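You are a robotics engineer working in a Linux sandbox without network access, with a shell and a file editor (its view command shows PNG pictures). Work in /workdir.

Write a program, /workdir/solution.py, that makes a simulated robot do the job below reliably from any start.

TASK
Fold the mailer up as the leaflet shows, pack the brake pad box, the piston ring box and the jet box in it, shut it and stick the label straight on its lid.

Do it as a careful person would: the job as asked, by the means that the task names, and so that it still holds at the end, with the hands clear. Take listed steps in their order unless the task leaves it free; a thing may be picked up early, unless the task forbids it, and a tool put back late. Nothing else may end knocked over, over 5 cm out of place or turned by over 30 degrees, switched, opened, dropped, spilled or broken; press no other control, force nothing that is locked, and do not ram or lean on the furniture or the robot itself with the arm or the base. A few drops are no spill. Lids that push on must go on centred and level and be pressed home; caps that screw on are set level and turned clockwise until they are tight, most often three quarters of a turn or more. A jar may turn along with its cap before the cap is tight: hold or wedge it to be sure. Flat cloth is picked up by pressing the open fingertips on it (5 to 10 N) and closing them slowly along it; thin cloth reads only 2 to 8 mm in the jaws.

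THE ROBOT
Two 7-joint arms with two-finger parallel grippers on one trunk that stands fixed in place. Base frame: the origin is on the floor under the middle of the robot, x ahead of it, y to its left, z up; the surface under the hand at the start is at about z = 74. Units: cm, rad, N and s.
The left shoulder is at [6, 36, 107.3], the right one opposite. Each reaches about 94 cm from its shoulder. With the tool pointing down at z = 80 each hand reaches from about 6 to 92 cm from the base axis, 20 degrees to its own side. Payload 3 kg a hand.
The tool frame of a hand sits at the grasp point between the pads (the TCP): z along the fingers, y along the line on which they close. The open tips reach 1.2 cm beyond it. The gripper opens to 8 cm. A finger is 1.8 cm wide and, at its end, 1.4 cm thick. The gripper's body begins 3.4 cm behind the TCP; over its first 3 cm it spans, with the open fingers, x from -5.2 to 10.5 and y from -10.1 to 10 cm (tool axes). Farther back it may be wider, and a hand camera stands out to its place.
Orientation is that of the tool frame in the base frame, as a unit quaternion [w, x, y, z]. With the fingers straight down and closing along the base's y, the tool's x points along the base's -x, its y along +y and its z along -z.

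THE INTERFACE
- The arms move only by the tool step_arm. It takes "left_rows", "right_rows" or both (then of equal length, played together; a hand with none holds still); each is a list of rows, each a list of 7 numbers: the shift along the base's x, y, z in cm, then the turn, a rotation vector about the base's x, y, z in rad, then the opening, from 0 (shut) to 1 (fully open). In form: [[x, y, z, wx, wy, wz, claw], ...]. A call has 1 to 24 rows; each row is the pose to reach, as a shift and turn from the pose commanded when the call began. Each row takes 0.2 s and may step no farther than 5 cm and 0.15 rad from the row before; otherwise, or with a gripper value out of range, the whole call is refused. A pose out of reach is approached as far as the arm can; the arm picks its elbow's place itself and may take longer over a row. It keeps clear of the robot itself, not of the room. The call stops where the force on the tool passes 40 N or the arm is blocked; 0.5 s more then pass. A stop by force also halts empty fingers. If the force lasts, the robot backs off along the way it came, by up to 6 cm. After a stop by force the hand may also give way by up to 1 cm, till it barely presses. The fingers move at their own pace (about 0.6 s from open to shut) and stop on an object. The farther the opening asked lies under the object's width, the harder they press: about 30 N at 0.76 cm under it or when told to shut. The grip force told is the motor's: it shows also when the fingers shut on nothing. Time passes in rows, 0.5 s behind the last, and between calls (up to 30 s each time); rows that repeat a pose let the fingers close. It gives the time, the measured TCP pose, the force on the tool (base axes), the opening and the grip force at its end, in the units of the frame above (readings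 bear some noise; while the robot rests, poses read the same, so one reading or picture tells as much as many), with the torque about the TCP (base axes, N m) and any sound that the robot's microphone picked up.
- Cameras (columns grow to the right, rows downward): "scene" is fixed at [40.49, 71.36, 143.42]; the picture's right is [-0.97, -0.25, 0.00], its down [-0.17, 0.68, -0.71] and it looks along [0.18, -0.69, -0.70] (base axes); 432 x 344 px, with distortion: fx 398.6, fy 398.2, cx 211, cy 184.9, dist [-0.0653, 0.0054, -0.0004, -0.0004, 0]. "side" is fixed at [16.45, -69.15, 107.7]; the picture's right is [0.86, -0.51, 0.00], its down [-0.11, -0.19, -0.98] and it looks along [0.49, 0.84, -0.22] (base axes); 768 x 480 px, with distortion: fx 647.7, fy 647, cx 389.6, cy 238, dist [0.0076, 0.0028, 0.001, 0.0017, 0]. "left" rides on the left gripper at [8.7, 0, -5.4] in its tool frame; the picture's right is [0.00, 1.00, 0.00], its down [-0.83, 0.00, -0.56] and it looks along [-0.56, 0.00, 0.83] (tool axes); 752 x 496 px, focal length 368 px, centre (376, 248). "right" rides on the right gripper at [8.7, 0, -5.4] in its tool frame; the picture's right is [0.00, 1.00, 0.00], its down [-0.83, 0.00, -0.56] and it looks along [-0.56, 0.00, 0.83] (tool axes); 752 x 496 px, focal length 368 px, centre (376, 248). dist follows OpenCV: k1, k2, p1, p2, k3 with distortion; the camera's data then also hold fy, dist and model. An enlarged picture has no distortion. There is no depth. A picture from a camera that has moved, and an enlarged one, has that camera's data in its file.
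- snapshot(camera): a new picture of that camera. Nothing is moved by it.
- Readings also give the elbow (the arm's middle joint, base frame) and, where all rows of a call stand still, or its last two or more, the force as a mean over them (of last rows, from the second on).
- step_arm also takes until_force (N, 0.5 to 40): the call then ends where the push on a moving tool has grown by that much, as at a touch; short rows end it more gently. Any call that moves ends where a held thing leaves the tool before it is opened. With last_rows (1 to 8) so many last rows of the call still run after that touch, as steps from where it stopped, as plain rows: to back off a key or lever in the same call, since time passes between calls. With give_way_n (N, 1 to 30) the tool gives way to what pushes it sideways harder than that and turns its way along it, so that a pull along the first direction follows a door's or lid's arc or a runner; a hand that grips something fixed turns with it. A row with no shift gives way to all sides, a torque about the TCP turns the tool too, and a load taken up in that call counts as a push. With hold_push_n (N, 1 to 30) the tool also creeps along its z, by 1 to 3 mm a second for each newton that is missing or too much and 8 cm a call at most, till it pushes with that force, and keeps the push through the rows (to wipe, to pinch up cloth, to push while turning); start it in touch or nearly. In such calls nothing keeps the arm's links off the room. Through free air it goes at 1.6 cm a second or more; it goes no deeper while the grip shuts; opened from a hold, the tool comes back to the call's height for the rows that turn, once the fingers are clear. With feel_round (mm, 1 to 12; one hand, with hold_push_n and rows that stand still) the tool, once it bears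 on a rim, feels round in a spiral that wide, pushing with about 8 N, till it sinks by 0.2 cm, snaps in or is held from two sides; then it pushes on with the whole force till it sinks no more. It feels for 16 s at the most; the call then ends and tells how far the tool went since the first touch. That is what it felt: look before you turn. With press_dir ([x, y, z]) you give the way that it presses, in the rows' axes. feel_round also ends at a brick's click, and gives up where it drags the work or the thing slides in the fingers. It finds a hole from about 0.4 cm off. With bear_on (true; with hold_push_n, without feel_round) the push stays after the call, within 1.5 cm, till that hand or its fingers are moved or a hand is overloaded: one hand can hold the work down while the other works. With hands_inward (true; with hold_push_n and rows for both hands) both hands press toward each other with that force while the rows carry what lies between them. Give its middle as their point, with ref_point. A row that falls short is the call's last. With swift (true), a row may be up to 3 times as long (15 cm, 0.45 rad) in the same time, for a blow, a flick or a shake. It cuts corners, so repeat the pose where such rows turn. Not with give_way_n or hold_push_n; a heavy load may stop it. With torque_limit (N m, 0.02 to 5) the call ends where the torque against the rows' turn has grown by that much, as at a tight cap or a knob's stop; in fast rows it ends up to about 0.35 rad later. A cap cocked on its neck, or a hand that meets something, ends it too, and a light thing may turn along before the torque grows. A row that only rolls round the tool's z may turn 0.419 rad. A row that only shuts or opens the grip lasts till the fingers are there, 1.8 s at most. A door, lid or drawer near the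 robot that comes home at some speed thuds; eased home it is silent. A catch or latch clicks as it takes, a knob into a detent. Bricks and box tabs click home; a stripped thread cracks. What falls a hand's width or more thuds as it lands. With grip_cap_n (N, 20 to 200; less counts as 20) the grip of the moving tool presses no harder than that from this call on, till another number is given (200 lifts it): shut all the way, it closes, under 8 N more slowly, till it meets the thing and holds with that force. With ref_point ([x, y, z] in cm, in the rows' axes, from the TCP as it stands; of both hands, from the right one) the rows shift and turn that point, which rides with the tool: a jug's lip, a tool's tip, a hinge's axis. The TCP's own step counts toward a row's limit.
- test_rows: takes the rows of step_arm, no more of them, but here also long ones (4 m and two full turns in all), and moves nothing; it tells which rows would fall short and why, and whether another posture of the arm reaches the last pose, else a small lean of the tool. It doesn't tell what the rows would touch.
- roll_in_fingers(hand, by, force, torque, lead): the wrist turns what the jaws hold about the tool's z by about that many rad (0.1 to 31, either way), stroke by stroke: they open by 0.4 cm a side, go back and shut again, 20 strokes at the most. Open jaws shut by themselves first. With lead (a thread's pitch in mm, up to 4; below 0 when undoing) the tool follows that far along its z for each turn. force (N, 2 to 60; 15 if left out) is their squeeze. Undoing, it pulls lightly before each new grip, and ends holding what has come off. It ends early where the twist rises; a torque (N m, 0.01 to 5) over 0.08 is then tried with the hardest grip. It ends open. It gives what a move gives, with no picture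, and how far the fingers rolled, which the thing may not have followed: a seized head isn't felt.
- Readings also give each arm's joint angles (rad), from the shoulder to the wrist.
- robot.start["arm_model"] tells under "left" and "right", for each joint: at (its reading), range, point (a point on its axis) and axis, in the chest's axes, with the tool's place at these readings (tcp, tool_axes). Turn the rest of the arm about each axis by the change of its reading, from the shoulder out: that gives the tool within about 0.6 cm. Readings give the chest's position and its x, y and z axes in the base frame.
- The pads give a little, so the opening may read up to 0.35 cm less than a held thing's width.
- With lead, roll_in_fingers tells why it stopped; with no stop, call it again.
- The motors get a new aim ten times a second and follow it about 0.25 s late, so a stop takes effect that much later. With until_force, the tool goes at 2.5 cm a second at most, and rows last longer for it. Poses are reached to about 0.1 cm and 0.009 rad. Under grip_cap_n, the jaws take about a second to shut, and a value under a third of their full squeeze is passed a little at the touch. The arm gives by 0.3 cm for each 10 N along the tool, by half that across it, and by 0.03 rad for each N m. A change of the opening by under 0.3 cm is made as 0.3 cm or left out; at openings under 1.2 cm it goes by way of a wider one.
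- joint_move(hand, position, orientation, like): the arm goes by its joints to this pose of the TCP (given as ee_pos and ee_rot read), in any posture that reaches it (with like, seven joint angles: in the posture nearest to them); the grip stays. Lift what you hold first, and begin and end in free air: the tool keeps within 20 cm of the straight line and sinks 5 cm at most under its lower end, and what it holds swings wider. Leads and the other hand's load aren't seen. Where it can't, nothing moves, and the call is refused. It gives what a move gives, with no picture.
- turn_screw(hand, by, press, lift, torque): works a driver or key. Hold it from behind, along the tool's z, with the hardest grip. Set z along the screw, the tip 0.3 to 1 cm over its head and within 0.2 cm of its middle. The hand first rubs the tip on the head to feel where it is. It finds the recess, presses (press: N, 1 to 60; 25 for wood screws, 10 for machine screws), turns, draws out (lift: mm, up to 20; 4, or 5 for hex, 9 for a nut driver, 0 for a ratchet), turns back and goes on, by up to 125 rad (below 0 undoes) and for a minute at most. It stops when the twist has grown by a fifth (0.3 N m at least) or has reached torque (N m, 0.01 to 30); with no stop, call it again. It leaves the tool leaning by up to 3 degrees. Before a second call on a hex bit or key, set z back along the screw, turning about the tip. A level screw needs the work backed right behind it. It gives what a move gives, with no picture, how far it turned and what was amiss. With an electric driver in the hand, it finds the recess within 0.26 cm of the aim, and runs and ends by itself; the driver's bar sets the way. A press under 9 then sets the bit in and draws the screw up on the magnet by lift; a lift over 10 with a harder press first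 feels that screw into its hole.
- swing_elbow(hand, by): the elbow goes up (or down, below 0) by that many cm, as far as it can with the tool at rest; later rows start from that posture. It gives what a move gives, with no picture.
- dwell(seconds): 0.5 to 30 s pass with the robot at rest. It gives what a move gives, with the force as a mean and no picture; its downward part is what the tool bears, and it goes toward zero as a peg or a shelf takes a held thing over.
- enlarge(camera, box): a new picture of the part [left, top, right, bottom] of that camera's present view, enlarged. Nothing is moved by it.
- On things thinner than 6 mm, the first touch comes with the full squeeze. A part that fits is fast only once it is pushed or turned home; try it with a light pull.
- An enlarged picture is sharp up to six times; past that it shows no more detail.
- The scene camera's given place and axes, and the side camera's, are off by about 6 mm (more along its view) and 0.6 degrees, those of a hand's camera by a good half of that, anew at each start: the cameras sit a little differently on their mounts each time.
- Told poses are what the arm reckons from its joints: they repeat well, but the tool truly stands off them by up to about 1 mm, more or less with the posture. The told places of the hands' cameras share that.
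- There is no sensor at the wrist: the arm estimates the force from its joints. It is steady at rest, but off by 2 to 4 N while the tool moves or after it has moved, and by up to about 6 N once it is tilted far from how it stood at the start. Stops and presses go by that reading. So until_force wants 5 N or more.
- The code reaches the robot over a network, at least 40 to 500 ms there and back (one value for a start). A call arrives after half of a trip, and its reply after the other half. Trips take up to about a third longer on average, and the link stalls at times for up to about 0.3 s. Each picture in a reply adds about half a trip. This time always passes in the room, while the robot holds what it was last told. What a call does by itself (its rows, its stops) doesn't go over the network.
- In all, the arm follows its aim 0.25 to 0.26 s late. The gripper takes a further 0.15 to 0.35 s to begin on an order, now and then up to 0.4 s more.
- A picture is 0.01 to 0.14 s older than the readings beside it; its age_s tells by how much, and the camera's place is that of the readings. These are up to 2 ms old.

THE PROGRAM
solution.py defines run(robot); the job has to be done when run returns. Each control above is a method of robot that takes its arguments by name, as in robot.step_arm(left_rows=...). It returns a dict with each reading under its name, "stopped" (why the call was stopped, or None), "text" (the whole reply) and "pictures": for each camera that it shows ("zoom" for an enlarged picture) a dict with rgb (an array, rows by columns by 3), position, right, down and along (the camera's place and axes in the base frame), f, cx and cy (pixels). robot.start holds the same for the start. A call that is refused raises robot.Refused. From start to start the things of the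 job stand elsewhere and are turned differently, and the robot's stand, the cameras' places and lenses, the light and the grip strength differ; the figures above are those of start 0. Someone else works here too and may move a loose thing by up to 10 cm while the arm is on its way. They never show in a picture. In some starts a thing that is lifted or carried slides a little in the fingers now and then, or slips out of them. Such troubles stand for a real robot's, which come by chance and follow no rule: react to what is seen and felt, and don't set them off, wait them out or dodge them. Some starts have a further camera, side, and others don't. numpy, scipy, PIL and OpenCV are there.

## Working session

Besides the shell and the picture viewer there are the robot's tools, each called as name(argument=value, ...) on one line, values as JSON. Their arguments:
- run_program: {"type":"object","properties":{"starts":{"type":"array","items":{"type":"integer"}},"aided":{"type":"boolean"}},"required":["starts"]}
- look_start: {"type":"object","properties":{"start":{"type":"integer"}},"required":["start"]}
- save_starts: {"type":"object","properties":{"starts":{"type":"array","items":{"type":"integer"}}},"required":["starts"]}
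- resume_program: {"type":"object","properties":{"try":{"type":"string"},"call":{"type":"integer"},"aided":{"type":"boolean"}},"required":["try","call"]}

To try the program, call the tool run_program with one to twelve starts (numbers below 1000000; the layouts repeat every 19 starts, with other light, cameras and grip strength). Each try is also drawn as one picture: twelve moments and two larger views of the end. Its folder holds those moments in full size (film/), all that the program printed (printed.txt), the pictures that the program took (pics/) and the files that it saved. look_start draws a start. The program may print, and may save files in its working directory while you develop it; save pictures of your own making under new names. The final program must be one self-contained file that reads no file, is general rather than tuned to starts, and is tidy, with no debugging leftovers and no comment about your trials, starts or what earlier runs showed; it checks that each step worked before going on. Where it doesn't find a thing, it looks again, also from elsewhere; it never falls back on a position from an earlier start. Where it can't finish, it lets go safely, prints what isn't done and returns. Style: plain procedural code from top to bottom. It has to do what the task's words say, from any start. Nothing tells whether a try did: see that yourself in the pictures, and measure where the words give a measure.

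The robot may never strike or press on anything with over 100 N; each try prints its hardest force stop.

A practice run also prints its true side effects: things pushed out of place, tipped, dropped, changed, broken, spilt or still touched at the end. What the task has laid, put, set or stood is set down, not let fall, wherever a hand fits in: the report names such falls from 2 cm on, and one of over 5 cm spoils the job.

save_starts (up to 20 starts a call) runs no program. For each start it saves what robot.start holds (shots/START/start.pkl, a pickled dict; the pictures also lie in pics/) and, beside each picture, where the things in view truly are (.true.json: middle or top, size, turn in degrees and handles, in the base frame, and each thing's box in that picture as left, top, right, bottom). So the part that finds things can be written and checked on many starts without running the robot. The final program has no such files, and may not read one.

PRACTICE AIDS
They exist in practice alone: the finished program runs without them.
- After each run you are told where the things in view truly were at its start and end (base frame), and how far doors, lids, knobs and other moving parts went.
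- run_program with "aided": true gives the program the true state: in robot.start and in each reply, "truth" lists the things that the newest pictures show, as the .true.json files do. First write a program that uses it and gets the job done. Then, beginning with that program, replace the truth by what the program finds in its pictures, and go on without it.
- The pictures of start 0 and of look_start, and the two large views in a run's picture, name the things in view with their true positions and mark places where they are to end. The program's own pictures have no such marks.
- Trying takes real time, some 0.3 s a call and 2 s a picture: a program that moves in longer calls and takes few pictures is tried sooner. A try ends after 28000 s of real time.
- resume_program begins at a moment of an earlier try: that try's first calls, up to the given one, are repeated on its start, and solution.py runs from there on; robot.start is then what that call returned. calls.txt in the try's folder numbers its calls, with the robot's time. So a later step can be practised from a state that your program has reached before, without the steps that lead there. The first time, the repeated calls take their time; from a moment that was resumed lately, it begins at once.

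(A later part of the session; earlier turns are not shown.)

View /workdir/v/a.png

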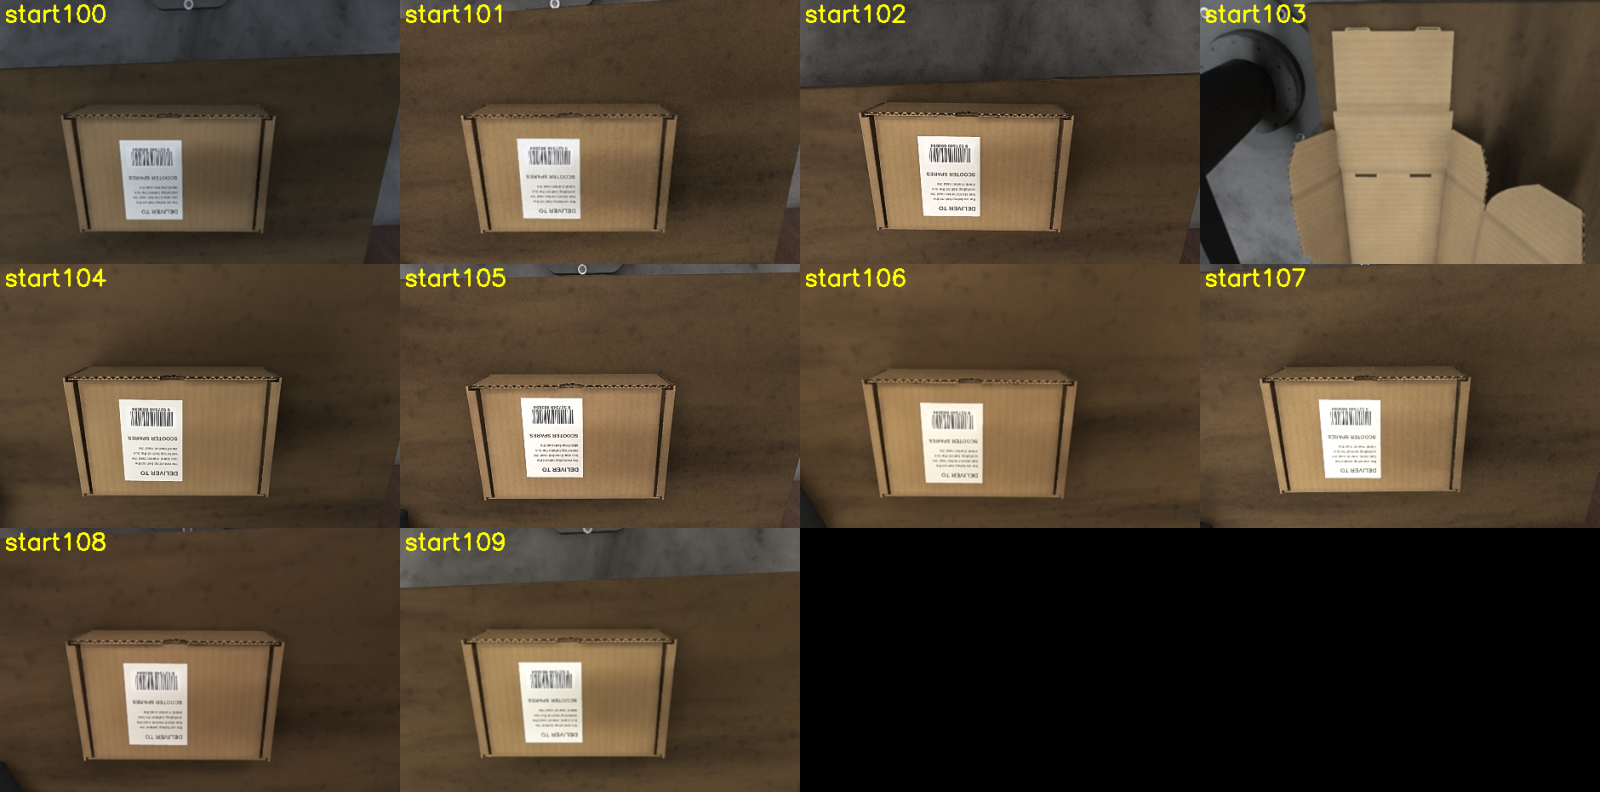

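run_program(starts=[103])

```text
start 103: the program ran to its end; ended at 1101 s after 470 calls; force stops 0; side effects: none; picture: runs/091_start103/film.png
truly, at the start (base frame, cm): mailer middle [45.6, -2.4, 74.1], turned -100.0 degrees; brake pad box middle [70.9, 18.4, 74.9], turned -85.0 degrees; mailer inside top [45.9, -2.5, 74.3], turned -100.0 degrees; piston ring box middle [78.8, 4.7, 74.8], turned 106.0 degrees; jet box middle [85.4, 19.1, 74.8], turned -116.0 degrees; label middle [68.5, -32.8, 81.5], turned -121.0 degrees; mailer left inner wall middle [49.2, 18.4, 74.1], turned to 0.0 degrees (shut 90.0, open 0.0); mailer left back ear middle [57.1, 8.0, 74.1], turned to 0.0 degrees (shut 90.0, open 0.0); mailer left wall top middle [48.5, 14.6, 74.1], turned to 0.0 degrees (shut 90.0, open 0.0); mailer left outer wall middle [47.9, 10.8, 74.1], turned to 0.0 degrees (shut 90.0, open 0.0); mailer left lid wing middle [66.5, 5.5, 74.1], turned to 0.0 degrees (shut 90.0, open 0.0); mailer right back ear middle [52.9, -16.1, 74.1], turned to 0.0 degrees (shut 90.0, open 0.0); mailer left front ear middle [38.2, 11.3, 74.1], turned to -0.0 degrees (shut 90.0, open 0.0); mailer right wall top middle [42.6, -19.4, 74.1], turned to 0.0 degrees (shut 90.0, open 0.0); mailer right outer wall middle [43.3, -15.6, 74.1], turned to 0.0 degrees (shut 90.0, open 0.0); mailer right inner wall middle [41.9, -23.2, 74.1], turned to 0.0 degrees (shut 90.0, open 0.0)
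truly, at the end (base frame, cm): mailer middle [46.9, -2.1, 74.1], turned -91.0 degrees; brake pad box middle [46.9, 2.4, 75.2], turned -91.0 degrees; mailer inside top [47.3, -2.1, 74.3], turned -91.0 degrees; piston ring box middle [49.3, -5.2, 75.1], turned 178.0 degrees; jet box middle [44.3, -4.7, 75.1], turned -1.0 degrees; label middle [46.8, -3.9, 81.2], turned -91.0 degrees; mailer right wall top middle [46.7, -11.6, 81.3], turned to 89.2 degrees (shut 90.0, open 0.0); mailer left wall top middle [47.0, 7.5, 81.3], turned to 89.2 degrees (shut 90.0, open 0.0); mailer right outer wall middle [46.7, -11.9, 77.7], turned to 89.6 degrees (shut 90.0, open 0.0); mailer left outer wall middle [47.0, 7.8, 77.7], turned to 89.6 degrees (shut 90.0, open 0.0); mailer right front ear middle [43.3, -11.5, 77.6], turned to 90.0 degrees (shut 90.0, open 0.0); mailer right lid wing middle [46.9, -10.2, 78.4], turned to 103.0 degrees (shut 90.0, open 0.0); mailer right inner wall middle [46.7, -11.2, 77.8], turned to 90.3 degrees (shut 90.0, open 0.0); mailer left lid wing middle [47.1, 6.3, 78.4], turned to 97.2 degrees (shut 90.0, open 0.0); mailer left front ear middle [43.6, 7.5, 77.6], turned to 90.0 degrees (shut 90.0, open 0.0); mailer left inner wall middle [47.0, 7.1, 77.8], turned to 90.3 degrees (shut 90.0, open 0.0)
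truly, parts that move: mailer left inner wall turns from 90 (shut) to 0 (open) degrees: 0 at the start, 0 to 110.5 on the way, 90.3 at the end; mailer left back ear turns from 90 (shut) to 0 (open) degrees: 0 at the start, 0 to 172 on the way, 90 at the end; mailer left wall top turns from 90 (shut) to 0 (open) degrees: 0 at the start, -0.3 to 99.2 on the way, 89.2 at the end; mailer left outer wall turns from 90 (shut) to 0 (open) degrees: 0 at the start, -0.1 to 90.6 on the way, 89.6 at the end; mailer left lid wing turns from 90 (shut) to 0 (open) degrees: 0 at the start, -7.3 to 163.3 on the way, 97.2 at the end; mailer right back ear turns from 90 (shut) to 0 (open) degrees: 0 at the start, 0 to 172 on the way, 89.8 at the end; mailer left front ear turns from 90 (shut) to 0 (open) degrees: -0 at the start, -45.6 to 172 on the way, 90 at the end; mailer right wall top turns from 90 (shut) to 0 (open) degrees: 0 at the start, -0.3 to 99.2 on the way, 89.2 at the end
The mailer is folded, packed, shut and labelled.
```

run_program(starts=[110,111,112,113,114,115,116,117,118,122])

```text
start 110: the program ran to its end; ended at 819 s after 347 calls; force stops 7, the hardest at 230 N; side effects: none; picture: runs/092_start110/film.png
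truly, at the start (base frame, cm): mailer middle [43.2, 6.8, 74.1], turned -109.0 degrees; brake pad box middle [60.4, 23.3, 74.9], turned -96.0 degrees; mailer inside top [43.6, 6.7, 74.3], turned -109.0 degrees; piston ring box middle [70.8, 23.2, 74.8], turned -87.0 degrees; jet box middle [82.4, 29.2, 74.8], turned 73.0 degrees; label middle [60.0, -25.7, 81.5], turned -76.0 degrees; label feeder middle [63.9, -24.7, 77.7], turned -76.0 degrees; mailer left inner wall middle [50.0, 26.8, 74.1], turned to 0.0 degrees (shut 90.0, open 0.0); mailer right lid wing middle [57.8, -10.2, 74.1], turned to 0.0 degrees (shut 90.0, open 0.0); mailer left wall top middle [48.7, 23.2, 74.1], turned to 0.0 degrees (shut 90.0, open 0.0); mailer right back ear middle [48.3, -7.9, 74.1], turned to 0.0 degrees (shut 90.0, open 0.0); mailer left outer wall middle [47.5, 19.5, 74.1], turned to 0.0 degrees (shut 90.0, open 0.0); mailer left front ear middle [38.1, 21.5, 74.1], turned to -0.0 degrees (shut 90.0, open 0.0); mailer left back ear middle [56.2, 15.3, 74.1], turned to 0.0 degrees (shut 90.0, open 0.0); mailer right wall top middle [37.7, -9.6, 74.1], turned to 0.0 degrees (shut 90.0, open 0.0); mailer right inner wall middle [36.4, -13.2, 74.1], turned to 0.0 degrees (shut 90.0, open 0.0)
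truly, at the end (base frame, cm): mailer middle [38.4, -1.7, 74.1], turned -90.0 degrees; brake pad box middle [38.7, 2.1, 75.2], turned -89.0 degrees; mailer inside top [38.8, -1.7, 74.3], turned -90.0 degrees; piston ring box middle [40.8, -5.0, 75.1], turned 0.0 degrees; jet box middle [87.8, 29.0, 74.8], turned 73.0 degrees; label middle [60.0, -25.7, 81.5], turned -76.0 degrees; mailer leaflet middle [87.6, 2.0, 88.5], turned -90.0 degrees; mailer tuck flap middle [44.9, -1.6, 96.4], turned to 0.0 degrees (shut 90.0, open 0.0); mailer right lid wing middle [44.8, -13.0, 87.3], turned to -0.7 degrees (shut 90.0, open 0.0)
truly, parts that move: mailer left inner wall turns from 90 (shut) to 0 (open) degrees: 0 at the start, 0 to 101.4 on the way, 89.9 at the end; mailer right lid wing turns from 90 (shut) to 0 (open) degrees: 0 at the start, -5 to 0.2 on the way, -0.7 at the end; mailer left wall top turns from 90 (shut) to 0 (open) degrees: 0 at the start, -0.3 to 99.2 on the way, 89.6 at the end; mailer right back ear turns from 90 (shut) to 0 (open) degrees: 0 at the start, 0 to 172 on the way, 89.5 at the end; mailer left outer wall turns from 90 (shut) to 0 (open) degrees: 0 at the start, -0.2 to 90.7 on the way, 89.6 at the end; mailer left front ear turns from 90 (shut) to 0 (open) degrees: -0 at the start, -44.1 to 172 on the way, 90 at the end; mailer left back ear turns from 90 (shut) to 0 (open) degrees: 0 at the start, 0 to 172 on the way, 90 at the end; mailer right wall top turns from 90 (shut) to 0 (open) degrees: 0 at the start, -0.3 to 98 on the way, 88.6 at the end
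Stopped because a hand could not go its way. Not done: packing the boxes, shutting the lid, sticking the label on.

start 111: the program ran to its end; ended at 1083 s after 453 calls; force stops 1, the hardest at 40 N; side effects: none; picture: runs/092_start111/film.png
truly, at the start (base frame, cm): mailer middle [40.5, -6.9, 74.1], turned -99.0 degrees; brake pad box middle [57.3, 16.9, 74.9], turned 71.0 degrees; mailer inside top [40.9, -7.0, 74.3], turned -99.0 degrees; piston ring box middle [68.6, 14.4, 74.8], turned 147.0 degrees; jet box middle [60.0, 8.4, 74.8], turned -85.0 degrees; label middle [56.4, -37.9, 81.5], turned -70.0 degrees; label feeder middle [60.2, -36.5, 77.7], turned -70.0 degrees; mailer right back ear middle [48.1, -20.5, 74.1], turned to 0.0 degrees (shut 90.0, open 0.0); mailer right lid wing middle [57.8, -21.1, 74.1], turned to 0.0 degrees (shut 90.0, open 0.0); mailer right inner wall middle [37.3, -27.8, 74.1], turned to 0.0 degrees (shut 90.0, open 0.0); mailer right wall top middle [37.9, -24.0, 74.1], turned to 0.0 degrees (shut 90.0, open 0.0); mailer right outer wall middle [38.5, -20.2, 74.1], turned to 0.0 degrees (shut 90.0, open 0.0); mailer left inner wall middle [43.7, 13.9, 74.1], turned to 0.0 degrees (shut 90.0, open 0.0); mailer left back ear middle [51.8, 3.7, 74.1], turned to 0.0 degrees (shut 90.0, open 0.0); mailer left lid wing middle [61.3, 1.4, 74.1], turned to 0.0 degrees (shut 90.0, open 0.0); mailer back wall middle [50.1, -8.4, 74.1], turned to -0.0 degrees (shut 90.0, open 0.0)
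truly, at the end (base frame, cm): mailer middle [46.5, -2.2, 74.1], turned -92.0 degrees; brake pad box middle [46.5, 2.1, 75.2], turned 86.0 degrees; mailer inside top [46.9, -2.3, 74.3], turned -92.0 degrees; piston ring box middle [48.9, -5.7, 75.1], turned 175.0 degrees; jet box middle [43.7, -4.8, 75.1], turned -2.0 degrees; label middle [46.6, -4.1, 81.2], turned -92.0 degrees; mailer right wall top middle [46.2, -11.8, 81.3], turned to 88.8 degrees (shut 90.0, open 0.0); mailer left wall top middle [46.7, 7.3, 81.3], turned to 89.0 degrees (shut 90.0, open 0.0); mailer right outer wall middle [46.2, -12.1, 77.7], turned to 89.6 degrees (shut 90.0, open 0.0); mailer left outer wall middle [46.7, 7.6, 77.7], turned to 89.6 degrees (shut 90.0, open 0.0); mailer right front ear middle [42.8, -11.6, 77.6], turned to 90.0 degrees (shut 90.0, open 0.0); mailer right lid wing middle [46.4, -10.3, 78.4], turned to 103.1 degrees (shut 90.0, open 0.0); mailer right inner wall middle [46.2, -11.4, 77.8], turned to 90.7 degrees (shut 90.0, open 0.0); mailer left lid wing middle [46.8, 6.1, 78.4], turned to 97.0 degrees (shut 90.0, open 0.0); mailer left front ear middle [43.3, 7.3, 77.6], turned to 90.0 degrees (shut 90.0, open 0.0); mailer left inner wall middle [46.7, 6.9, 77.8], turned to 90.5 degrees (shut 90.0, open 0.0)
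truly, parts that move: mailer right back ear turns from 90 (shut) to 0 (open) degrees: 0 at the start, 0 to 172 on the way, 90 at the end; mailer right lid wing turns from 90 (shut) to 0 (open) degrees: 0 at the start, -4 to 172 on the way, 103.1 at the end; mailer right inner wall turns from 90 (shut) to 0 (open) degrees: 0 at the start, 0 to 105.4 on the way, 90.7 at the end; mailer right wall top turns from 90 (shut) to 0 (open) degrees: 0 at the start, -0.3 to 98.4 on the way, 88.8 at the end; mailer right outer wall turns from 90 (shut) to 0 (open) degrees: 0 at the start, -0.3 to 90.8 on the way, 89.6 at the end; mailer left inner wall turns from 90 (shut) to 0 (open) degrees: 0 at the start, 0 to 104.5 on the way, 90.5 at the end; mailer left back ear turns from 90 (shut) to 0 (open) degrees: 0 at the start, 0 to 172 on the way, 90 at the end; mailer left lid wing turns from 90 (shut) to 0 (open) degrees: 0 at the start, -6.5 to 163.1 on the way, 97 at the end
The mailer is folded, packed, shut and labelled.

start 112: the program ran to its end; ended at 1009 s after 453 calls; force stops 2, the hardest at 41 N; side effects: none; picture: runs/092_start112/film.png
truly, at the start (base frame, cm): mailer middle [41.1, -2.2, 74.1], turned -86.0 degrees; brake pad box middle [52.9, 29.2, 74.9], turned -86.0 degrees; mailer inside top [41.5, -2.2, 74.3], turned -86.0 degrees; piston ring box middle [67.9, 18.8, 74.8], turned -25.0 degrees; jet box middle [53.3, 22.0, 74.8], turned -87.0 degrees; label middle [58.8, -26.2, 81.5], turned -108.0 degrees; mailer right lid wing middle [61.1, -12.4, 74.1], turned to 0.0 degrees (shut 90.0, open 0.0); label feeder middle [62.6, -27.4, 77.7], turned -108.0 degrees; mailer right back ear middle [51.4, -13.9, 74.1],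 turned to 0.0 degrees (shut 90.0, open 0.0); mailer left lid wing middle [59.7, 10.3, 74.1], turned to 0.0 degrees (shut 90.0, open 0.0); mailer lid middle [60.3, -1.1, 74.1], turned to -0.0 degrees (shut 90.0, open 0.0); mailer leaflet middle [82.6, 2.0, 88.5], turned -90.0 degrees; mailer back wall middle [50.8, -1.7, 74.1], turned to -0.0 degrees (shut 90.0, open 0.0); mailer left back ear middle [49.9, 10.6, 74.1], turned to 0.0 degrees (shut 90.0, open 0.0); mailer tuck flap middle [69.5, -0.5, 74.1], turned to -0.0 degrees (shut 90.0, open 0.0); mailer left inner wall middle [39.8, 18.8, 74.1], turned to 0.0 degrees (shut 90.0, open 0.0)
truly, at the end (base frame, cm): mailer middle [46.6, 3.5, 74.1], turned -91.0 degrees; brake pad box middle [46.4, 7.9, 75.2], turned -95.0 degrees; mailer inside top [47.0, 3.5, 74.3], turned -91.0 degrees; piston ring box middle [48.9, -0.8, 75.1], turned -4.0 degrees; jet box middle [43.8, 0.8, 75.1], turned -2.0 degrees; label middle [46.6, 1.5, 81.2], turned -92.0 degrees; mailer right wall top middle [46.4, -6.0, 81.3], turned to 88.1 degrees (shut 90.0, open 0.0); mailer left wall top middle [46.9, 13.0, 81.3], turned to 88.2 degrees (shut 90.0, open 0.0); mailer right outer wall middle [46.4, -6.3, 77.7], turned to 89.6 degrees (shut 90.0, open 0.0); mailer left outer wall middle [46.9, 13.4, 77.7], turned to 89.6 degrees (shut 90.0, open 0.0); mailer right front ear middle [43.0, -5.9, 77.6], turned to 89.6 degrees (shut 90.0, open 0.0); mailer right lid wing middle [46.6, -4.6, 78.4], turned to 103.0 degrees (shut 90.0, open 0.0); mailer right inner wall middle [46.4, -5.6, 77.8], turned to 91.3 degrees (shut 90.0, open 0.0); mailer left lid wing middle [47.0, 11.8, 78.4], turned to 97.7 degrees (shut 90.0, open 0.0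); mailer left front ear middle [43.4, 13.1, 77.6], turned to 89.9 degrees (shut 90.0, open 0.0); mailer left inner wall middle [46.9, 12.6, 77.8], turned to 91.2 degrees (shut 90.0, open 0.0)
truly, parts that move: mailer right lid wing turns from 90 (shut) to 0 (open) degrees: 0 at the start, -3.3 to 172 on the way, 103 at the end; mailer right back ear turns from 90 (shut) to 0 (open) degrees: 0 at the start, 0 to 172 on the way, 89.7 at the end; mailer left lid wing turns from 90 (shut) to 0 (open) degrees: 0 at the start, -6.3 to 164.1 on the way, 97.7 at the end; mailer lid turns from 90 (shut) to 0 (open) degrees: -0 at the start, -6.2 to 91.5 on the way, 91.5 at the end; mailer back wall turns from 90 (shut) to 0 (open) degrees: -0 at the start, -0 to 132.8 on the way, 90.7 at the end; mailer left back ear turns from 90 (shut) to 0 (open) degrees: 0 at the start, 0 to 172 on the way, 90 at the end; mailer tuck flap turns from 90 (shut) to 0 (open) degrees: -0 at the start, -0.6 to 114.4 on the way, 88.1 at the end; mailer left inner wall turns from 90 (shut) to 0 (open) degrees: 0 at the start, 0 to 106.7 on the way, 91.2 at the end
The mailer is folded, packed, shut and labelled.

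start 113: the program ran to its end; ended at 324 s after 136 calls; force stops 4, the hardest at 73 N; side effects: none; picture: runs/092_start113/film.png
truly, at the start (base frame, cm): mailer middle [36.3, -1.9, 74.1], turned -100.0 degrees; brake pad box middle [52.9, 22.3, 74.9], turned -3.0 degrees; mailer inside top [36.7, -2.0, 74.3], turned -100.0 degrees; piston ring box middle [65.9, 21.7, 74.8], turned -139.0 degrees; jet box middle [59.7, 13.0, 74.8], turned -101.0 degrees; label middle [51.9, -28.8, 81.5], turned -112.0 degrees; label feeder middle [55.6, -30.3, 77.7], turned -112.0 degrees; mailer right lid wing middle [53.3, -16.4, 74.1], turned to 0.0 degrees (shut 90.0, open 0.0); mailer right back ear middle [43.6, -15.6, 74.1], turned to 0.0 degrees (shut 90.0, open 0.0); mailer tuck flap middle [64.3, -6.8, 74.1], turned to -0.0 degrees (shut 90.0, open 0.0); mailer lid middle [55.2, -5.2, 74.1], turned to -0.0 degrees (shut 90.0, open 0.0); mailer left inner wall middle [40.0, 18.9, 74.1], turned to 0.0 degrees (shut 90.0, open 0.0); mailer left wall top middle [39.3, 15.1, 74.1], turned to 0.0 degrees (shut 90.0, open 0.0); mailer back wall middle [45.9, -3.6, 74.1], turned to -0.0 degrees (shut 90.0, open 0.0); mailer leaflet middle [82.6, -3.0, 88.5], turned -90.0 degrees; mailer left outer wall middle [38.6, 11.3, 74.1], turned to 0.0 degrees (shut 90.0, open 0.0)
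truly, at the end (base frame, cm): mailer middle [34.7, 3.4, 74.1], turned -95.0 degrees; brake pad box middle [52.9, 22.3, 74.9], turned -3.0 degrees; mailer inside top [35.1, 3.4, 74.3], turned -95.0 degrees; piston ring box middle [65.9, 21.7, 74.8], turned -139.0 degrees; jet box middle [59.7, 13.0, 74.8], turned -101.0 degrees; label middle [51.9, -28.8, 81.5], turned -112.0 degrees; mailer left lid wing middle [47.7, 13.7, 85.8], turned to 1.0 degrees (shut 90.0, open 0.0); mailer left front ear middle [31.9, 12.7, 77.7], turned to 99.4 degrees (shut 90.0, open 0.0); mailer left back ear middle [43.4, 14.9, 77.2], turned to 0.4 degrees (shut 90.0, open 0.0); mailer right front ear middle [29.5, -7.5, 77.6], turned to 48.1 degrees (shut 90.0, open 0.0); mailer left outer wall middle [35.8, 16.7, 74.2], turned to 0.0 degrees (shut 90.0, open 0.0); mailer left wall top middle [36.2, 20.6, 74.2], turned to 0.9 degrees (shut 90.0, open 0.0); mailer left inner wall middle [36.5, 24.4, 74.2], turned to -0.0 degrees (shut 90.0, open 0.0); mailer right lid wing middle [45.8, -9.0, 85.8], turned to 0.1 degrees (shut 90.0, open 0.0); mailer front wall middle [28.4, 3.9, 77.7], turned to 88.2 degrees (shut 90.0, open 0.0); mailer lid middle [46.8, 2.3, 85.8], turned to -0.2 degrees (shut 90.0, open 0.0)
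truly, parts that move: mailer right lid wing turns from 90 (shut) to 0 (open) degrees: 0 at the start, 0 to 0.1 on the way, 0.1 at the end; mailer right back ear turns from 90 (shut) to 0 (open) degrees: 0 at the start, 0 to 0.1 on the way, 0.1 at the end; mailer tuck flap turns from 90 (shut) to 0 (open) degrees: -0 at the start, -0 to 0.1 on the way, 0 at the end; mailer lid turns from 90 (shut) to 0 (open) degrees: -0 at the start, -0.2 to 3 on the way, -0.2 at the end; mailer left inner wall turns from 90 (shut) to 0 (open) degrees: 0 at the start, 0 to 0.9 on the way, -0 at the end; mailer left wall top turns from 90 (shut) to 0 (open) degrees: 0 at the start, -0.3 to 0.9 on the way, 0.9 at the end; mailer back wall turns from 90 (shut) to 0 (open) degrees: -0 at the start, -0 to 132.9 on the way, 62.5 at the end; mailer left outer wall turns from 90 (shut) to 0 (open) degrees: 0 at the start, -1.7 to 0.2 on the way, 0 at the end
Stopped because the fingers missed a front ear. Not done: folding the mailer, packing the boxes, shutting the lid, sticking the label on.

start 114: the program ran to its end; ended at 1039 s after 443 calls; force stops 1, the hardest at 40 N; side effects: none; picture: runs/092_start114/film.png
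truly, at the start (base frame, cm): mailer middle [49.4, 1.0, 74.1], turned -87.0 degrees; brake pad box middle [58.8, 34.4, 74.9], turned -2.0 degrees; mailer inside top [49.8, 1.0, 74.3], turned -87.0 degrees; piston ring box middle [67.0, 32.9, 74.8], turned -112.0 degrees; jet box middle [69.6, 21.7, 74.8], turned -85.0 degrees; label middle [71.1, -24.0, 81.5], turned -107.0 degrees; mailer right outer wall middle [50.1, -12.4, 74.1], turned to 0.0 degrees (shut 90.0, open 0.0); mailer right front ear middle [40.5, -11.8, 74.1], turned to -0.0 degrees (shut 90.0, open 0.0); mailer right wall top middle [50.3, -16.3, 74.1], turned to 0.0 degrees (shut 90.0, open 0.0); mailer front wall middle [39.7, 0.4, 74.1], turned to 0.0 degrees (shut 90.0, open 0.0); mailer left inner wall middle [48.2, 22.0, 74.1], turned to 0.0 degrees (shut 90.0, open 0.0); mailer right back ear middle [59.6, -10.7, 74.1], turned to 0.0 degrees (shut 90.0, open 0.0); mailer right inner wall middle [50.6, -20.1, 74.1], turned to 0.0 degrees (shut 90.0, open 0.0); mailer back wall middle [59.1, 1.5, 74.1], turned to -0.0 degrees (shut 90.0, open 0.0); mailer left wall top middle [48.4, 18.2, 74.1], turned to 0.0 degrees (shut 90.0, open 0.0); mailer left back ear middle [58.3, 13.7, 74.1], turned to 0.0 degrees (shut 90.0, open 0.0)
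truly, at the end (base frame, cm): mailer middle [46.8, 5.9, 74.1], turned -92.0 degrees; brake pad box middle [47.1, 10.1, 75.2], turned 87.0 degrees; mailer inside top [47.2, 5.9, 74.3], turned -92.0 degrees; piston ring box middle [49.1, 2.4, 75.1], turned -94.0 degrees; jet box middle [44.2, 3.3, 75.1], turned -3.0 degrees; label middle [46.9, 4.0, 81.2], turned -92.0 degrees; mailer right wall top middle [46.5, -3.6, 81.3], turned to 87.8 degrees (shut 90.0, open 0.0); mailer left wall top middle [47.1, 15.4, 81.3], turned to 88.8 degrees (shut 90.0, open 0.0); mailer right outer wall middle [46.5, -3.9, 77.7], turned to 89.6 degrees (shut 90.0, open 0.0); mailer left outer wall middle [47.1, 15.8, 77.7], turned to 89.6 degrees (shut 90.0, open 0.0); mailer right front ear middle [43.1, -3.5, 77.6], turned to 89.8 degrees (shut 90.0, open 0.0); mailer left lid wing middle [47.2, 14.2, 78.4], turned to 97.9 degrees (shut 90.0, open 0.0); mailer right lid wing middle [46.7, -2.2, 78.4], turned to 103.1 degrees (shut 90.0, open 0.0); mailer right inner wall middle [46.5, -3.2, 77.8], turned to 91.6 degrees (shut 90.0, open 0.0); mailer left front ear middle [43.6, 15.5, 77.6], turned to 89.9 degrees (shut 90.0, open 0.0); mailer left inner wall middle [47.0, 15.1, 77.8], turned to 90.6 degrees (shut 90.0, open 0.0)
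truly, parts that move: mailer right outer wall turns from 90 (shut) to 0 (open) degrees: 0 at the start, -0.3 to 90.4 on the way, 89.6 at the end; mailer right front ear turns from 90 (shut) to 0 (open) degrees: -0 at the start, -43.6 to 172 on the way, 89.8 at the end; mailer right wall top turns from 90 (shut) to 0 (open) degrees: 0 at the start, -0.3 to 98.6 on the way, 87.8 at the end; mailer front wall turns from 90 (shut) to 0 (open) degrees: 0 at the start, -34.1 to 152.1 on the way, 89.4 at the end; mailer left inner wall turns from 90 (shut) to 0 (open) degrees: 0 at the start, 0 to 110 on the way, 90.6 at the end; mailer right back ear turns from 90 (shut) to 0 (open) degrees: 0 at the start, 0 to 172 on the way, 89.6 at the end; mailer right inner wall turns from 90 (shut) to 0 (open) degrees: 0 at the start, 0 to 112.3 on the way, 91.6 at the end; mailer back wall turns from 90 (shut) to 0 (open) degrees: -0 at the start, -0 to 132.7 on the way, 90.7 at the end
The mailer is folded, packed, shut and labelled.

start 115: the program ran to its end; ended at 1158 s after 443 calls; force stops 0; side effects: none; picture: runs/092_start115/film.png
truly, at the start (base frame, cm): mailer middle [47.1, -10.3, 74.1], turned -109.0 degrees; brake pad box middle [66.4, 17.9, 74.9], turned 38.0 degrees; mailer inside top [47.5, -10.5, 74.3], turned -109.0 degrees; piston ring box middle [81.3, 20.3, 74.8], turned -135.0 degrees; jet box middle [65.6, 5.8, 74.8], turned -105.0 degrees; label middle [64.3, -38.9, 81.5], turned -89.0 degrees; mailer right back ear middle [52.2, -25.1, 74.1], turned to 0.0 degrees (shut 90.0, open 0.0); mailer right lid wing middle [61.7, -27.4, 74.1], turned to 0.0 degrees (shut 90.0, open 0.0); mailer back wall middle [56.3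, -13.5, 74.1], turned to -0.0 degrees (shut 90.0, open 0.0); mailer right outer wall middle [42.8, -23.0, 74.1], turned to 0.0 degrees (shut 90.0, open 0.0); mailer lid middle [65.3, -16.6, 74.1], turned to -0.0 degrees (shut 90.0, open 0.0); label feeder middle [68.3, -38.9, 77.7], turned -89.0 degrees; mailer right wall top middle [41.5, -26.7, 74.1], turned to 0.0 degrees (shut 90.0, open 0.0); mailer right inner wall middle [40.3, -30.3, 74.1], turned to 0.0 degrees (shut 90.0, open 0.0); mailer tuck flap middle [74.0, -19.6, 74.1], turned to -0.0 degrees (shut 90.0, open 0.0); mailer left inner wall middle [54.0, 9.6, 74.1], turned to 0.0 degrees (shut 90.0, open 0.0)
truly, at the end (base frame, cm): mailer middle [46.3, -2.1, 74.1], turned -92.0 degrees; brake pad box middle [46.3, 2.1, 75.2], turned 86.0 degrees; mailer inside top [46.7, -2.1, 74.3], turned -92.0 degrees; piston ring box middle [48.7, -5.6, 75.1], turned -94.0 degrees; jet box middle [43.7, -4.8, 75.1], turned -1.0 degrees; label middle [46.4, -3.8, 81.2], turned -91.0 degrees; mailer right wall top middle [46.0, -11.7, 81.3], turned to 87.9 degrees (shut 90.0, open 0.0); mailer left wall top middle [46.5, 7.4, 81.3], turned to 88.1 degrees (shut 90.0, open 0.0); mailer right outer wall middle [46.0, -12.0, 77.7], turned to 89.6 degrees (shut 90.0, open 0.0); mailer left outer wall middle [46.6, 7.7, 77.7], turned to 89.6 degrees (shut 90.0, open 0.0); mailer right front ear middle [42.6, -11.5, 77.6], turned to 90.0 degrees (shut 90.0, open 0.0); mailer right lid wing middle [46.2, -10.2, 78.4], turned to 103.1 degrees (shut 90.0, open 0.0); mailer right inner wall middle [46.0, -11.3, 77.8], turned to 91.5 degrees (shut 90.0, open 0.0); mailer left lid wing middle [46.7, 6.2, 78.4], turned to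 97.9 degrees (shut 90.0, open 0.0); mailer left front ear middle [43.1, 7.4, 77.6], turned to 90.0 degrees (shut 90.0, open 0.0); mailer left inner wall middle [46.5, 7.0, 77.8], turned to 91.3 degrees (shut 90.0, open 0.0)
truly, parts that move: mailer right back ear turns from 90 (shut) to 0 (open) degrees: 0 at the start, 0 to 172 on the way, 90 at the end; mailer right lid wing turns from 90 (shut) to 0 (open) degrees: 0 at the start, -3.9 to 172 on the way, 103.1 at the end; mailer back wall turns from 90 (shut) to 0 (open) degrees: -0 at the start, -0 to 134 on the way, 90.7 at the end; mailer right outer wall turns from 90 (shut) to 0 (open) degrees: 0 at the start, -0.2 to 90.6 on the way, 89.6 at the end; mailer lid turns from 90 (shut) to 0 (open) degrees: -0 at the start, -7.2 to 91.5 on the way, 91.5 at the end; mailer right wall top turns from 90 (shut) to 0 (open) degrees: 0 at the start, -0.3 to 99 on the way, 87.9 at the end; mailer right inner wall turns from 90 (shut) to 0 (open) degrees: 0 at the start, 0 to 108.2 on the way, 91.5 at the end; mailer tuck flap turns from 90 (shut) to 0 (open) degrees: -0 at the start, -1.1 to 114.4 on the way, 88.1 at the end
The mailer is folded, packed, shut and labelled.

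start 116: the program ran to its end; ended at 1042 s after 447 calls; force stops 0; side effects: none; picture: runs/092_start116/film.png
truly, at the start (base frame, cm): mailer middle [42.6, 0.1, 74.1], turned -99.0 degrees; brake pad box middle [62.2, 26.0, 74.9], turned -91.0 degrees; mailer inside top [43.0, 0.0, 74.3], turned -99.0 degrees; piston ring box middle [72.3, 24.8, 74.8], turned -158.0 degrees; jet box middle [70.1, 15.6, 74.8], turned -112.0 degrees; label middle [63.6, -29.5, 81.5], turned -84.0 degrees; mailer left inner wall middle [46.0, 20.9, 74.1], turned to 0.0 degrees (shut 90.0, open 0.0); mailer left wall top middle [45.4, 17.1, 74.1], turned to 0.0 degrees (shut 90.0, open 0.0); mailer left outer wall middle [44.7, 13.3, 74.1], turned to 0.0 degrees (shut 90.0, open 0.0); mailer left back ear middle [54.0, 10.6, 74.1], turned to 0.0 degrees (shut 90.0, open 0.0); mailer right back ear middle [50.0, -13.6, 74.1], turned to 0.0 degrees (shut 90.0, open 0.0); mailer right lid wing middle [59.7, -14.3, 74.1], turned to 0.0 degrees (shut 90.0, open 0.0); label feeder middle [67.6, -29.1, 77.7], turned -84.0 degrees; mailer left lid wing middle [63.4, 8.2, 74.1], turned to 0.0 degrees (shut 90.0, open 0.0); mailer left front ear middle [35.1, 13.7, 74.1], turned to -0.0 degrees (shut 90.0, open 0.0); mailer right wall top middle [39.8, -17.0, 74.1], turned to 0.0 degrees (shut 90.0, open 0.0)
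truly, at the end (base frame, cm): mailer middle [46.4, 0.5, 74.1], turned -93.0 degrees; brake pad box middle [46.5, 4.6, 75.2], turned -94.0 degrees; mailer inside top [46.8, 0.5, 74.3], turned -93.0 degrees; piston ring box middle [48.4, -3.6, 75.1], turned -94.0 degrees; jet box middle [43.5, -2.4, 75.1], turned -3.0 degrees; label middle [46.4, -1.6, 81.2], turned -93.0 degrees; mailer left wall top middle [46.8, 10.0, 81.3], turned to 88.0 degrees (shut 90.0, open 0.0); mailer right wall top middle [46.0, -9.0, 81.3], turned to 88.2 degrees (shut 90.0, open 0.0); mailer left outer wall middle [46.8, 10.4, 77.7], turned to 89.6 degrees (shut 90.0, open 0.0); mailer right outer wall middle [45.9, -9.3, 77.7], turned to 89.6 degrees (shut 90.0, open 0.0); mailer left lid wing middle [46.9, 8.9, 78.4], turned to 97.2 degrees (shut 90.0, open 0.0); mailer left front ear middle [43.4, 10.1, 77.6], turned to 90.0 degrees (shut 90.0, open 0.0); mailer left inner wall middle [46.8, 9.6, 77.8], turned to 91.4 degrees (shut 90.0, open 0.0); mailer right front ear middle [42.5, -8.8, 77.6], turned to 90.0 degrees (shut 90.0, open 0.0); mailer right lid wing middle [46.2, -7.6, 78.4], turned to 103.0 degrees (shut 90.0, open 0.0); mailer right inner wall middle [46.0, -8.6, 77.8], turned to 91.2 degrees (shut 90.0, open 0.0)
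truly, parts that move: mailer left inner wall turns from 90 (shut) to 0 (open) degrees: 0 at the start, 0 to 110 on the way, 91.4 at the end; mailer left wall top turns from 90 (shut) to 0 (open) degrees: 0 at the start, -0.3 to 99.2 on the way, 88 at the end; mailer left outer wall turns from 90 (shut) to 0 (open) degrees: 0 at the start, -0.1 to 90.6 on the way, 89.6 at the end; mailer left back ear turns from 90 (shut) to 0 (open) degrees: 0 at the start, 0 to 172 on the way, 90 at the end; mailer right back ear turns from 90 (shut) to 0 (open) degrees: 0 at the start, 0 to 172 on the way, 89.8 at the end; mailer right lid wing turns from 90 (shut) to 0 (open) degrees: 0 at the start, -4.4 to 172 on the way, 103 at the end; mailer left lid wing turns from 90 (shut) to 0 (open) degrees: 0 at the start, -4.6 to 163.1 on the way, 97.2 at the end; mailer left front ear turns from 90 (shut) to 0 (open) degrees: -0 at the start, -41.6 to 172 on the way, 90 at the end
The mailer is folded, packed, shut and labelled.

start 117: the program ran to its end; ended at 1200 s after 436 calls; force stops 0; side effects: none; picture: runs/092_start117/film.png
truly, at the start (base frame, cm): mailer middle [48.6, -11.8, 74.1], turned -72.0 degrees; brake pad box middle [54.6, 18.9, 74.9], turned -107.0 degrees; mailer inside top [49.0, -11.7, 74.3], turned -72.0 degrees; piston ring box middle [74.1, 15.2, 74.8], turned 80.0 degrees; jet box middle [64.2, 17.4, 74.8], turned 9.0 degrees; label middle [60.6, -40.9, 81.5], turned -61.0 degrees; label feeder middle [64.2, -38.9, 77.7], turned -61.0 degrees; mailer right back ear middle [61.6, -20.5, 74.2], turned to 0.0 degrees (shut 90.0, open 0.0); mailer right wall top middle [54.1, -28.3, 74.2], turned to -0.0 degrees (shut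 90.0, open 0.0); mailer right inner wall middle [55.3, -31.9, 74.1], turned to -0.0 degrees (shut 90.0, open 0.0); mailer right lid wing middle [70.5, -16.6, 74.2], turned to 0.0 degrees (shut 90.0, open 0.0); mailer right outer wall middle [52.8, -24.6, 74.1], turned to 0.0 degrees (shut 90.0, open 0.0); mailer back wall middle [57.8, -8.8, 74.2], turned to 0.0 degrees (shut 90.0, open 0.0); mailer lid middle [66.9, -5.8, 74.2], turned to -0.0 degrees (shut 90.0, open 0.0); mailer right front ear middle [43.4, -26.5, 74.1], turned to -0.0 degrees (shut 90.0, open 0.0); mailer leaflet middle [92.6, -8.0, 88.5], turned -90.0 degrees
truly, at the end (base frame, cm): mailer middle [46.5, -1.9, 74.1], turned -92.0 degrees; brake pad box middle [46.7, 2.2, 75.2], turned -94.0 degrees; mailer inside top [46.9, -2.0, 74.3], turned -92.0 degrees; piston ring box middle [48.8, -5.7, 75.1], turned 85.0 degrees; jet box middle [43.9, -4.8, 75.1], turned -3.0 degrees; label middle [46.5, -4.0, 81.2], turned -92.0 degrees; mailer left wall top middle [46.8, 7.6, 81.3], turned to 88.1 degrees (shut 90.0, open 0.0); mailer right wall top middle [46.1, -11.4, 81.3], turned to 88.0 degrees (shut 90.0, open 0.0); mailer left outer wall middle [46.8, 7.9, 77.7], turned to 89.6 degrees (shut 90.0, open 0.0); mailer right outer wall middle [46.1, -11.8, 77.7], turned to 89.6 degrees (shut 90.0, open 0.0); mailer left lid wing middle [46.9, 6.4, 78.4], turned to 97.7 degrees (shut 90.0, open 0.0); mailer left front ear middle [43.4, 7.7, 77.6], turned to 90.0 degrees (shut 90.0, open 0.0); mailer left inner wall middle [46.8, 7.2, 77.8], turned to 91.3 degrees (shut 90.0, open 0.0); mailer right front ear middle [42.7, -11.3, 77.6], turned to 90.0 degrees (shut 90.0, open 0.0); mailer right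 inner wall middle [46.1, -11.1, 77.8], turned to 91.4 degrees (shut 90.0, open 0.0); mailer right lid wing middle [46.3, -10.0, 78.4], turned to 103.1 degrees (shut 90.0, open 0.0)
truly, parts that move: mailer right back ear turns from 90 (shut) to 0 (open) degrees: 0 at the start, 0 to 172 on the way, 89.8 at the end; mailer right wall top turns from 90 (shut) to 0 (open) degrees: -0 at the start, -0.3 to 98.1 on the way, 88 at the end; mailer right inner wall turns from 90 (shut) to 0 (open) degrees: -0 at the start, -0 to 110 on the way, 91.4 at the end; mailer right lid wing turns from 90 (shut) to 0 (open) degrees: 0 at the start, -4.9 to 172 on the way, 103.1 at the end; mailer right outer wall turns from 90 (shut) to 0 (open) degrees: 0 at the start, -0.2 to 90.5 on the way, 89.6 at the end; mailer back wall turns from 90 (shut) to 0 (open) degrees: 0 at the start, 0 to 133.2 on the way, 90.7 at the end; mailer lid turns from 90 (shut) to 0 (open) degrees: -0 at the start, -7.3 to 91.5 on the way, 91.5 at the end; mailer right front ear turns from 90 (shut) to 0 (open) degrees: -0 at the start, -41.4 to 172 on the way, 90 at the end
The mailer is folded, packed, shut and labelled.

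start 118: the program ran to its end; ended at 1255 s after 488 calls; force stops 0; side effects: none; picture: runs/092_start118/film.png
truly, at the start (base frame, cm): mailer middle [45.8, 4.1, 74.1], turned -92.0 degrees; brake pad box middle [60.4, 34.5, 74.9], turned -105.0 degrees; mailer inside top [46.2, 4.1, 74.3], turned -92.0 degrees; piston ring box middle [71.7, 23.6, 74.8], turned 62.0 degrees; jet box middle [59.4, 24.1, 74.8], turned -101.0 degrees; label middle [63.5, -21.7, 81.5], turned -92.0 degrees; mailer right back ear middle [55.0, -8.5, 74.1], turned to 0.0 degrees (shut 90.0, open 0.0); mailer left inner wall middle [46.5, 25.2, 74.1], turned to 0.0 degrees (shut 90.0, open 0.0); mailer left wall top middle [46.3, 21.4, 74.1], turned to 0.0 degrees (shut 90.0, open 0.0); mailer right lid wing middle [64.7, -7.9, 74.1], turned to 0.0 degrees (shut 90.0, open 0.0); mailer right outer wall middle [45.4, -9.3, 74.1], turned to 0.0 degrees (shut 90.0, open 0.0); mailer right wall top middle [45.3, -13.2, 74.1], turned to 0.0 degrees (shut 90.0, open 0.0); label feeder middle [67.6, -21.9, 77.7], turned -92.0 degrees; mailer left outer wall middle [46.2, 17.5, 74.1], turned to 0.0 degrees (shut 90.0, open 0.0); mailer right inner wall middle [45.1, -17.0, 74.1], turned to 0.0 degrees (shut 90.0, open 0.0); mailer left back ear middle [55.7, 16.0, 74.1], turned to 0.0 degrees (shut 90.0, open 0.0)
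truly, at the end (base frame, cm): mailer middle [46.3, 8.2, 74.1], turned -92.0 degrees; brake pad box middle [46.5, 12.3, 75.2], turned -93.0 degrees; mailer inside top [46.7, 8.2, 74.3], turned -92.0 degrees; piston ring box middle [48.7, 4.4, 75.1], turned -2.0 degrees; jet box middle [43.6, 5.5, 75.1], turned -2.0 degrees; label middle [46.5, 6.2, 81.2], turned -92.0 degrees; mailer left wall top middle [46.6, 17.7, 81.3], turned to 89.3 degrees (shut 90.0, open 0.0); mailer right wall top middle [46.0, -1.3, 81.3], turned to 88.3 degrees (shut 90.0, open 0.0); mailer left outer wall middle [46.7, 18.0, 77.7], turned to 89.6 degrees (shut 90.0, open 0.0); mailer right outer wall middle [45.9, -1.7, 77.7], turned to 89.6 degrees (shut 90.0, open 0.0); mailer left lid wing middle [46.7, 16.5, 78.4], turned to 98.0 degrees (shut 90.0, open 0.0); mailer left front ear middle [43.2, 17.8, 77.6], turned to 90.0 degrees (shut 90.0, open 0.0); mailer right front ear middle [42.5, -1.2, 77.6], turned to 90.0 degrees (shut 90.0, open 0.0); mailer left inner wall middle [46.6, 17.3, 77.8], turned to 90.1 degrees (shut 90.0, open 0.0); mailer right lid wing middle [46.1, 0.1, 78.4], turned to 103.1 degrees (shut 90.0, open 0.0); mailer right inner wall middle [46.0, -1.0, 77.8], turned to 91.2 degrees (shut 90.0, open 0.0)
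truly, parts that move: mailer right back ear turns from 90 (shut) to 0 (open) degrees: 0 at the start, 0 to 172 on the way, 90 at the end; mailer left inner wall turns from 90 (shut) to 0 (open) degrees: 0 at the start, 0 to 109.8 on the way, 90.1 at the end; mailer left wall top turns from 90 (shut) to 0 (open) degrees: 0 at the start, -0.3 to 98.8 on the way, 89.3 at the end; mailer right lid wing turns from 90 (shut) to 0 (open) degrees: 0 at the start, -4.1 to 172 on the way, 103.1 at the end; mailer right outer wall turns from 90 (shut) to 0 (open) degrees: 0 at the start, 0 to 91 on the way, 89.6 at the end; mailer right wall top turns from 90 (shut) to 0 (open) degrees: 0 at the start, -0.3 to 95.5 on the way, 88.3 at the end; mailer left outer wall turns from 90 (shut) to 0 (open) degrees: 0 at the start, -0.7 to 90.6 on the way, 89.6 at the end; mailer right inner wall turns from 90 (shut) to 0 (open) degrees: 0 at the start, -0.1 to 105.8 on the way, 91.2 at the end
The mailer is folded, packed, shut and labelled.

start 122: the program ran to its end; ended at 1057 s after 471 calls; force stops 0; side effects: none; picture: runs/092_start122/film.png
truly, at the start (base frame, cm): mailer middle [45.6, -2.4, 74.1], turned -100.0 degrees; brake pad box middle [70.9, 18.4, 74.9], turned -85.0 degrees; mailer inside top [45.9, -2.5, 74.3], turned -100.0 degrees; piston ring box middle [78.8, 4.8, 74.8], turned 106.0 degrees; jet box middle [85.3, 19.2, 74.8], turned -116.0 degrees; label middle [68.5, -32.7, 81.5], turned -121.0 degrees; mailer right lid wing middle [62.6, -16.9, 74.1], turned to 0.0 degrees (shut 90.0, open 0.0); label feeder middle [72.0, -34.8, 77.7], turned -121.0 degrees; mailer right back ear middle [52.9, -16.1, 74.1], turned to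 0.0 degrees (shut 90.0, open 0.0); mailer lid middle [64.5, -5.7, 74.1], turned to -0.0 degrees (shut 90.0, open 0.0); mailer tuck flap middle [73.6, -7.3, 74.1], turned to -0.0 degrees (shut 90.0, open 0.0); mailer back wall middle [55.1, -4.0, 74.1], turned to -0.0 degrees (shut 90.0, open 0.0); mailer right wall top middle [42.6, -19.4, 74.1], turned to 0.0 degrees (shut 90.0, open 0.0); mailer right outer wall middle [43.3, -15.6, 74.1], turned to 0.0 degrees (shut 90.0, open 0.0); mailer right inner wall middle [41.9, -23.2, 74.1], turned to 0.0 degrees (shut 90.0, open 0.0); mailer left inner wall middle [49.2, 18.4, 74.1], turned to 0.0 degrees (shut 90.0, open 0.0)
truly, at the end (base frame, cm): mailer middle [46.3, -2.1, 74.1], turned -93.0 degrees; brake pad box middle [46.7, 1.9, 75.2], turned -94.0 degrees; mailer inside top [46.7, -2.2, 74.3], turned -93.0 degrees; piston ring box middle [48.8, -5.6, 75.1], turned 175.0 degrees; jet box middle [43.7, -4.8, 75.1], turned -5.0 degrees; label middle [46.3, -4.0, 81.2], turned -93.0 degrees; mailer right wall top middle [45.8, -11.7, 81.3], turned to 88.2 degrees (shut 90.0, open 0.0); mailer left wall top middle [46.8, 7.4, 81.3], turned to 88.4 degrees (shut 90.0, open 0.0); mailer right outer wall middle [45.8, -12.0, 77.7], turned to 89.6 degrees (shut 90.0, open 0.0); mailer left outer wall middle [46.8, 7.7, 77.7], turned to 89.6 degrees (shut 90.0, open 0.0); mailer right front ear middle [42.4, -11.5, 77.6], turned to 89.6 degrees (shut 90.0, open 0.0); mailer right lid wing middle [46.0, -10.2, 78.4], turned to 103.0 degrees (shut 90.0, open 0.0); mailer right inner wall middle [45.8, -11.3, 77.8], turned to 91.2 degrees (shut 90.0, open 0.0); mailer left lid wing middle [46.9, 6.2, 78.4], turned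 to 97.9 degrees (shut 90.0, open 0.0); mailer left front ear middle [43.4, 7.5, 77.6], turned to 90.0 degrees (shut 90.0, open 0.0); mailer left inner wall middle [46.8, 7.0, 77.8], turned to 91.0 degrees (shut 90.0, open 0.0)
truly, parts that move: mailer right lid wing turns from 90 (shut) to 0 (open) degrees: 0 at the start, -5.4 to 172 on the way, 103 at the end; mailer right back ear turns from 90 (shut) to 0 (open) degrees: 0 at the start, 0 to 172 on the way, 89.6 at the end; mailer lid turns from 90 (shut) to 0 (open) degrees: -0 at the start, -6.8 to 91.5 on the way, 91.5 at the end; mailer tuck flap turns from 90 (shut) to 0 (open) degrees: -0 at the start, -0.8 to 114.4 on the way, 88.1 at the end; mailer back wall turns from 90 (shut) to 0 (open) degrees: -0 at the start, -0 to 133.7 on the way, 90.7 at the end; mailer right wall top turns from 90 (shut) to 0 (open) degrees: 0 at the start, -0.3 to 98.9 on the way, 88.2 at the end; mailer right outer wall turns from 90 (shut) to 0 (open) degrees: 0 at the start, -0.5 to 90.5 on the way, 89.6 at the end; mailer right inner wall turns from 90 (shut) to 0 (open) degrees: 0 at the start, 0 to 110 on the way, 91.2 at the end
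The mailer is folded, packed, shut and labelled.
```

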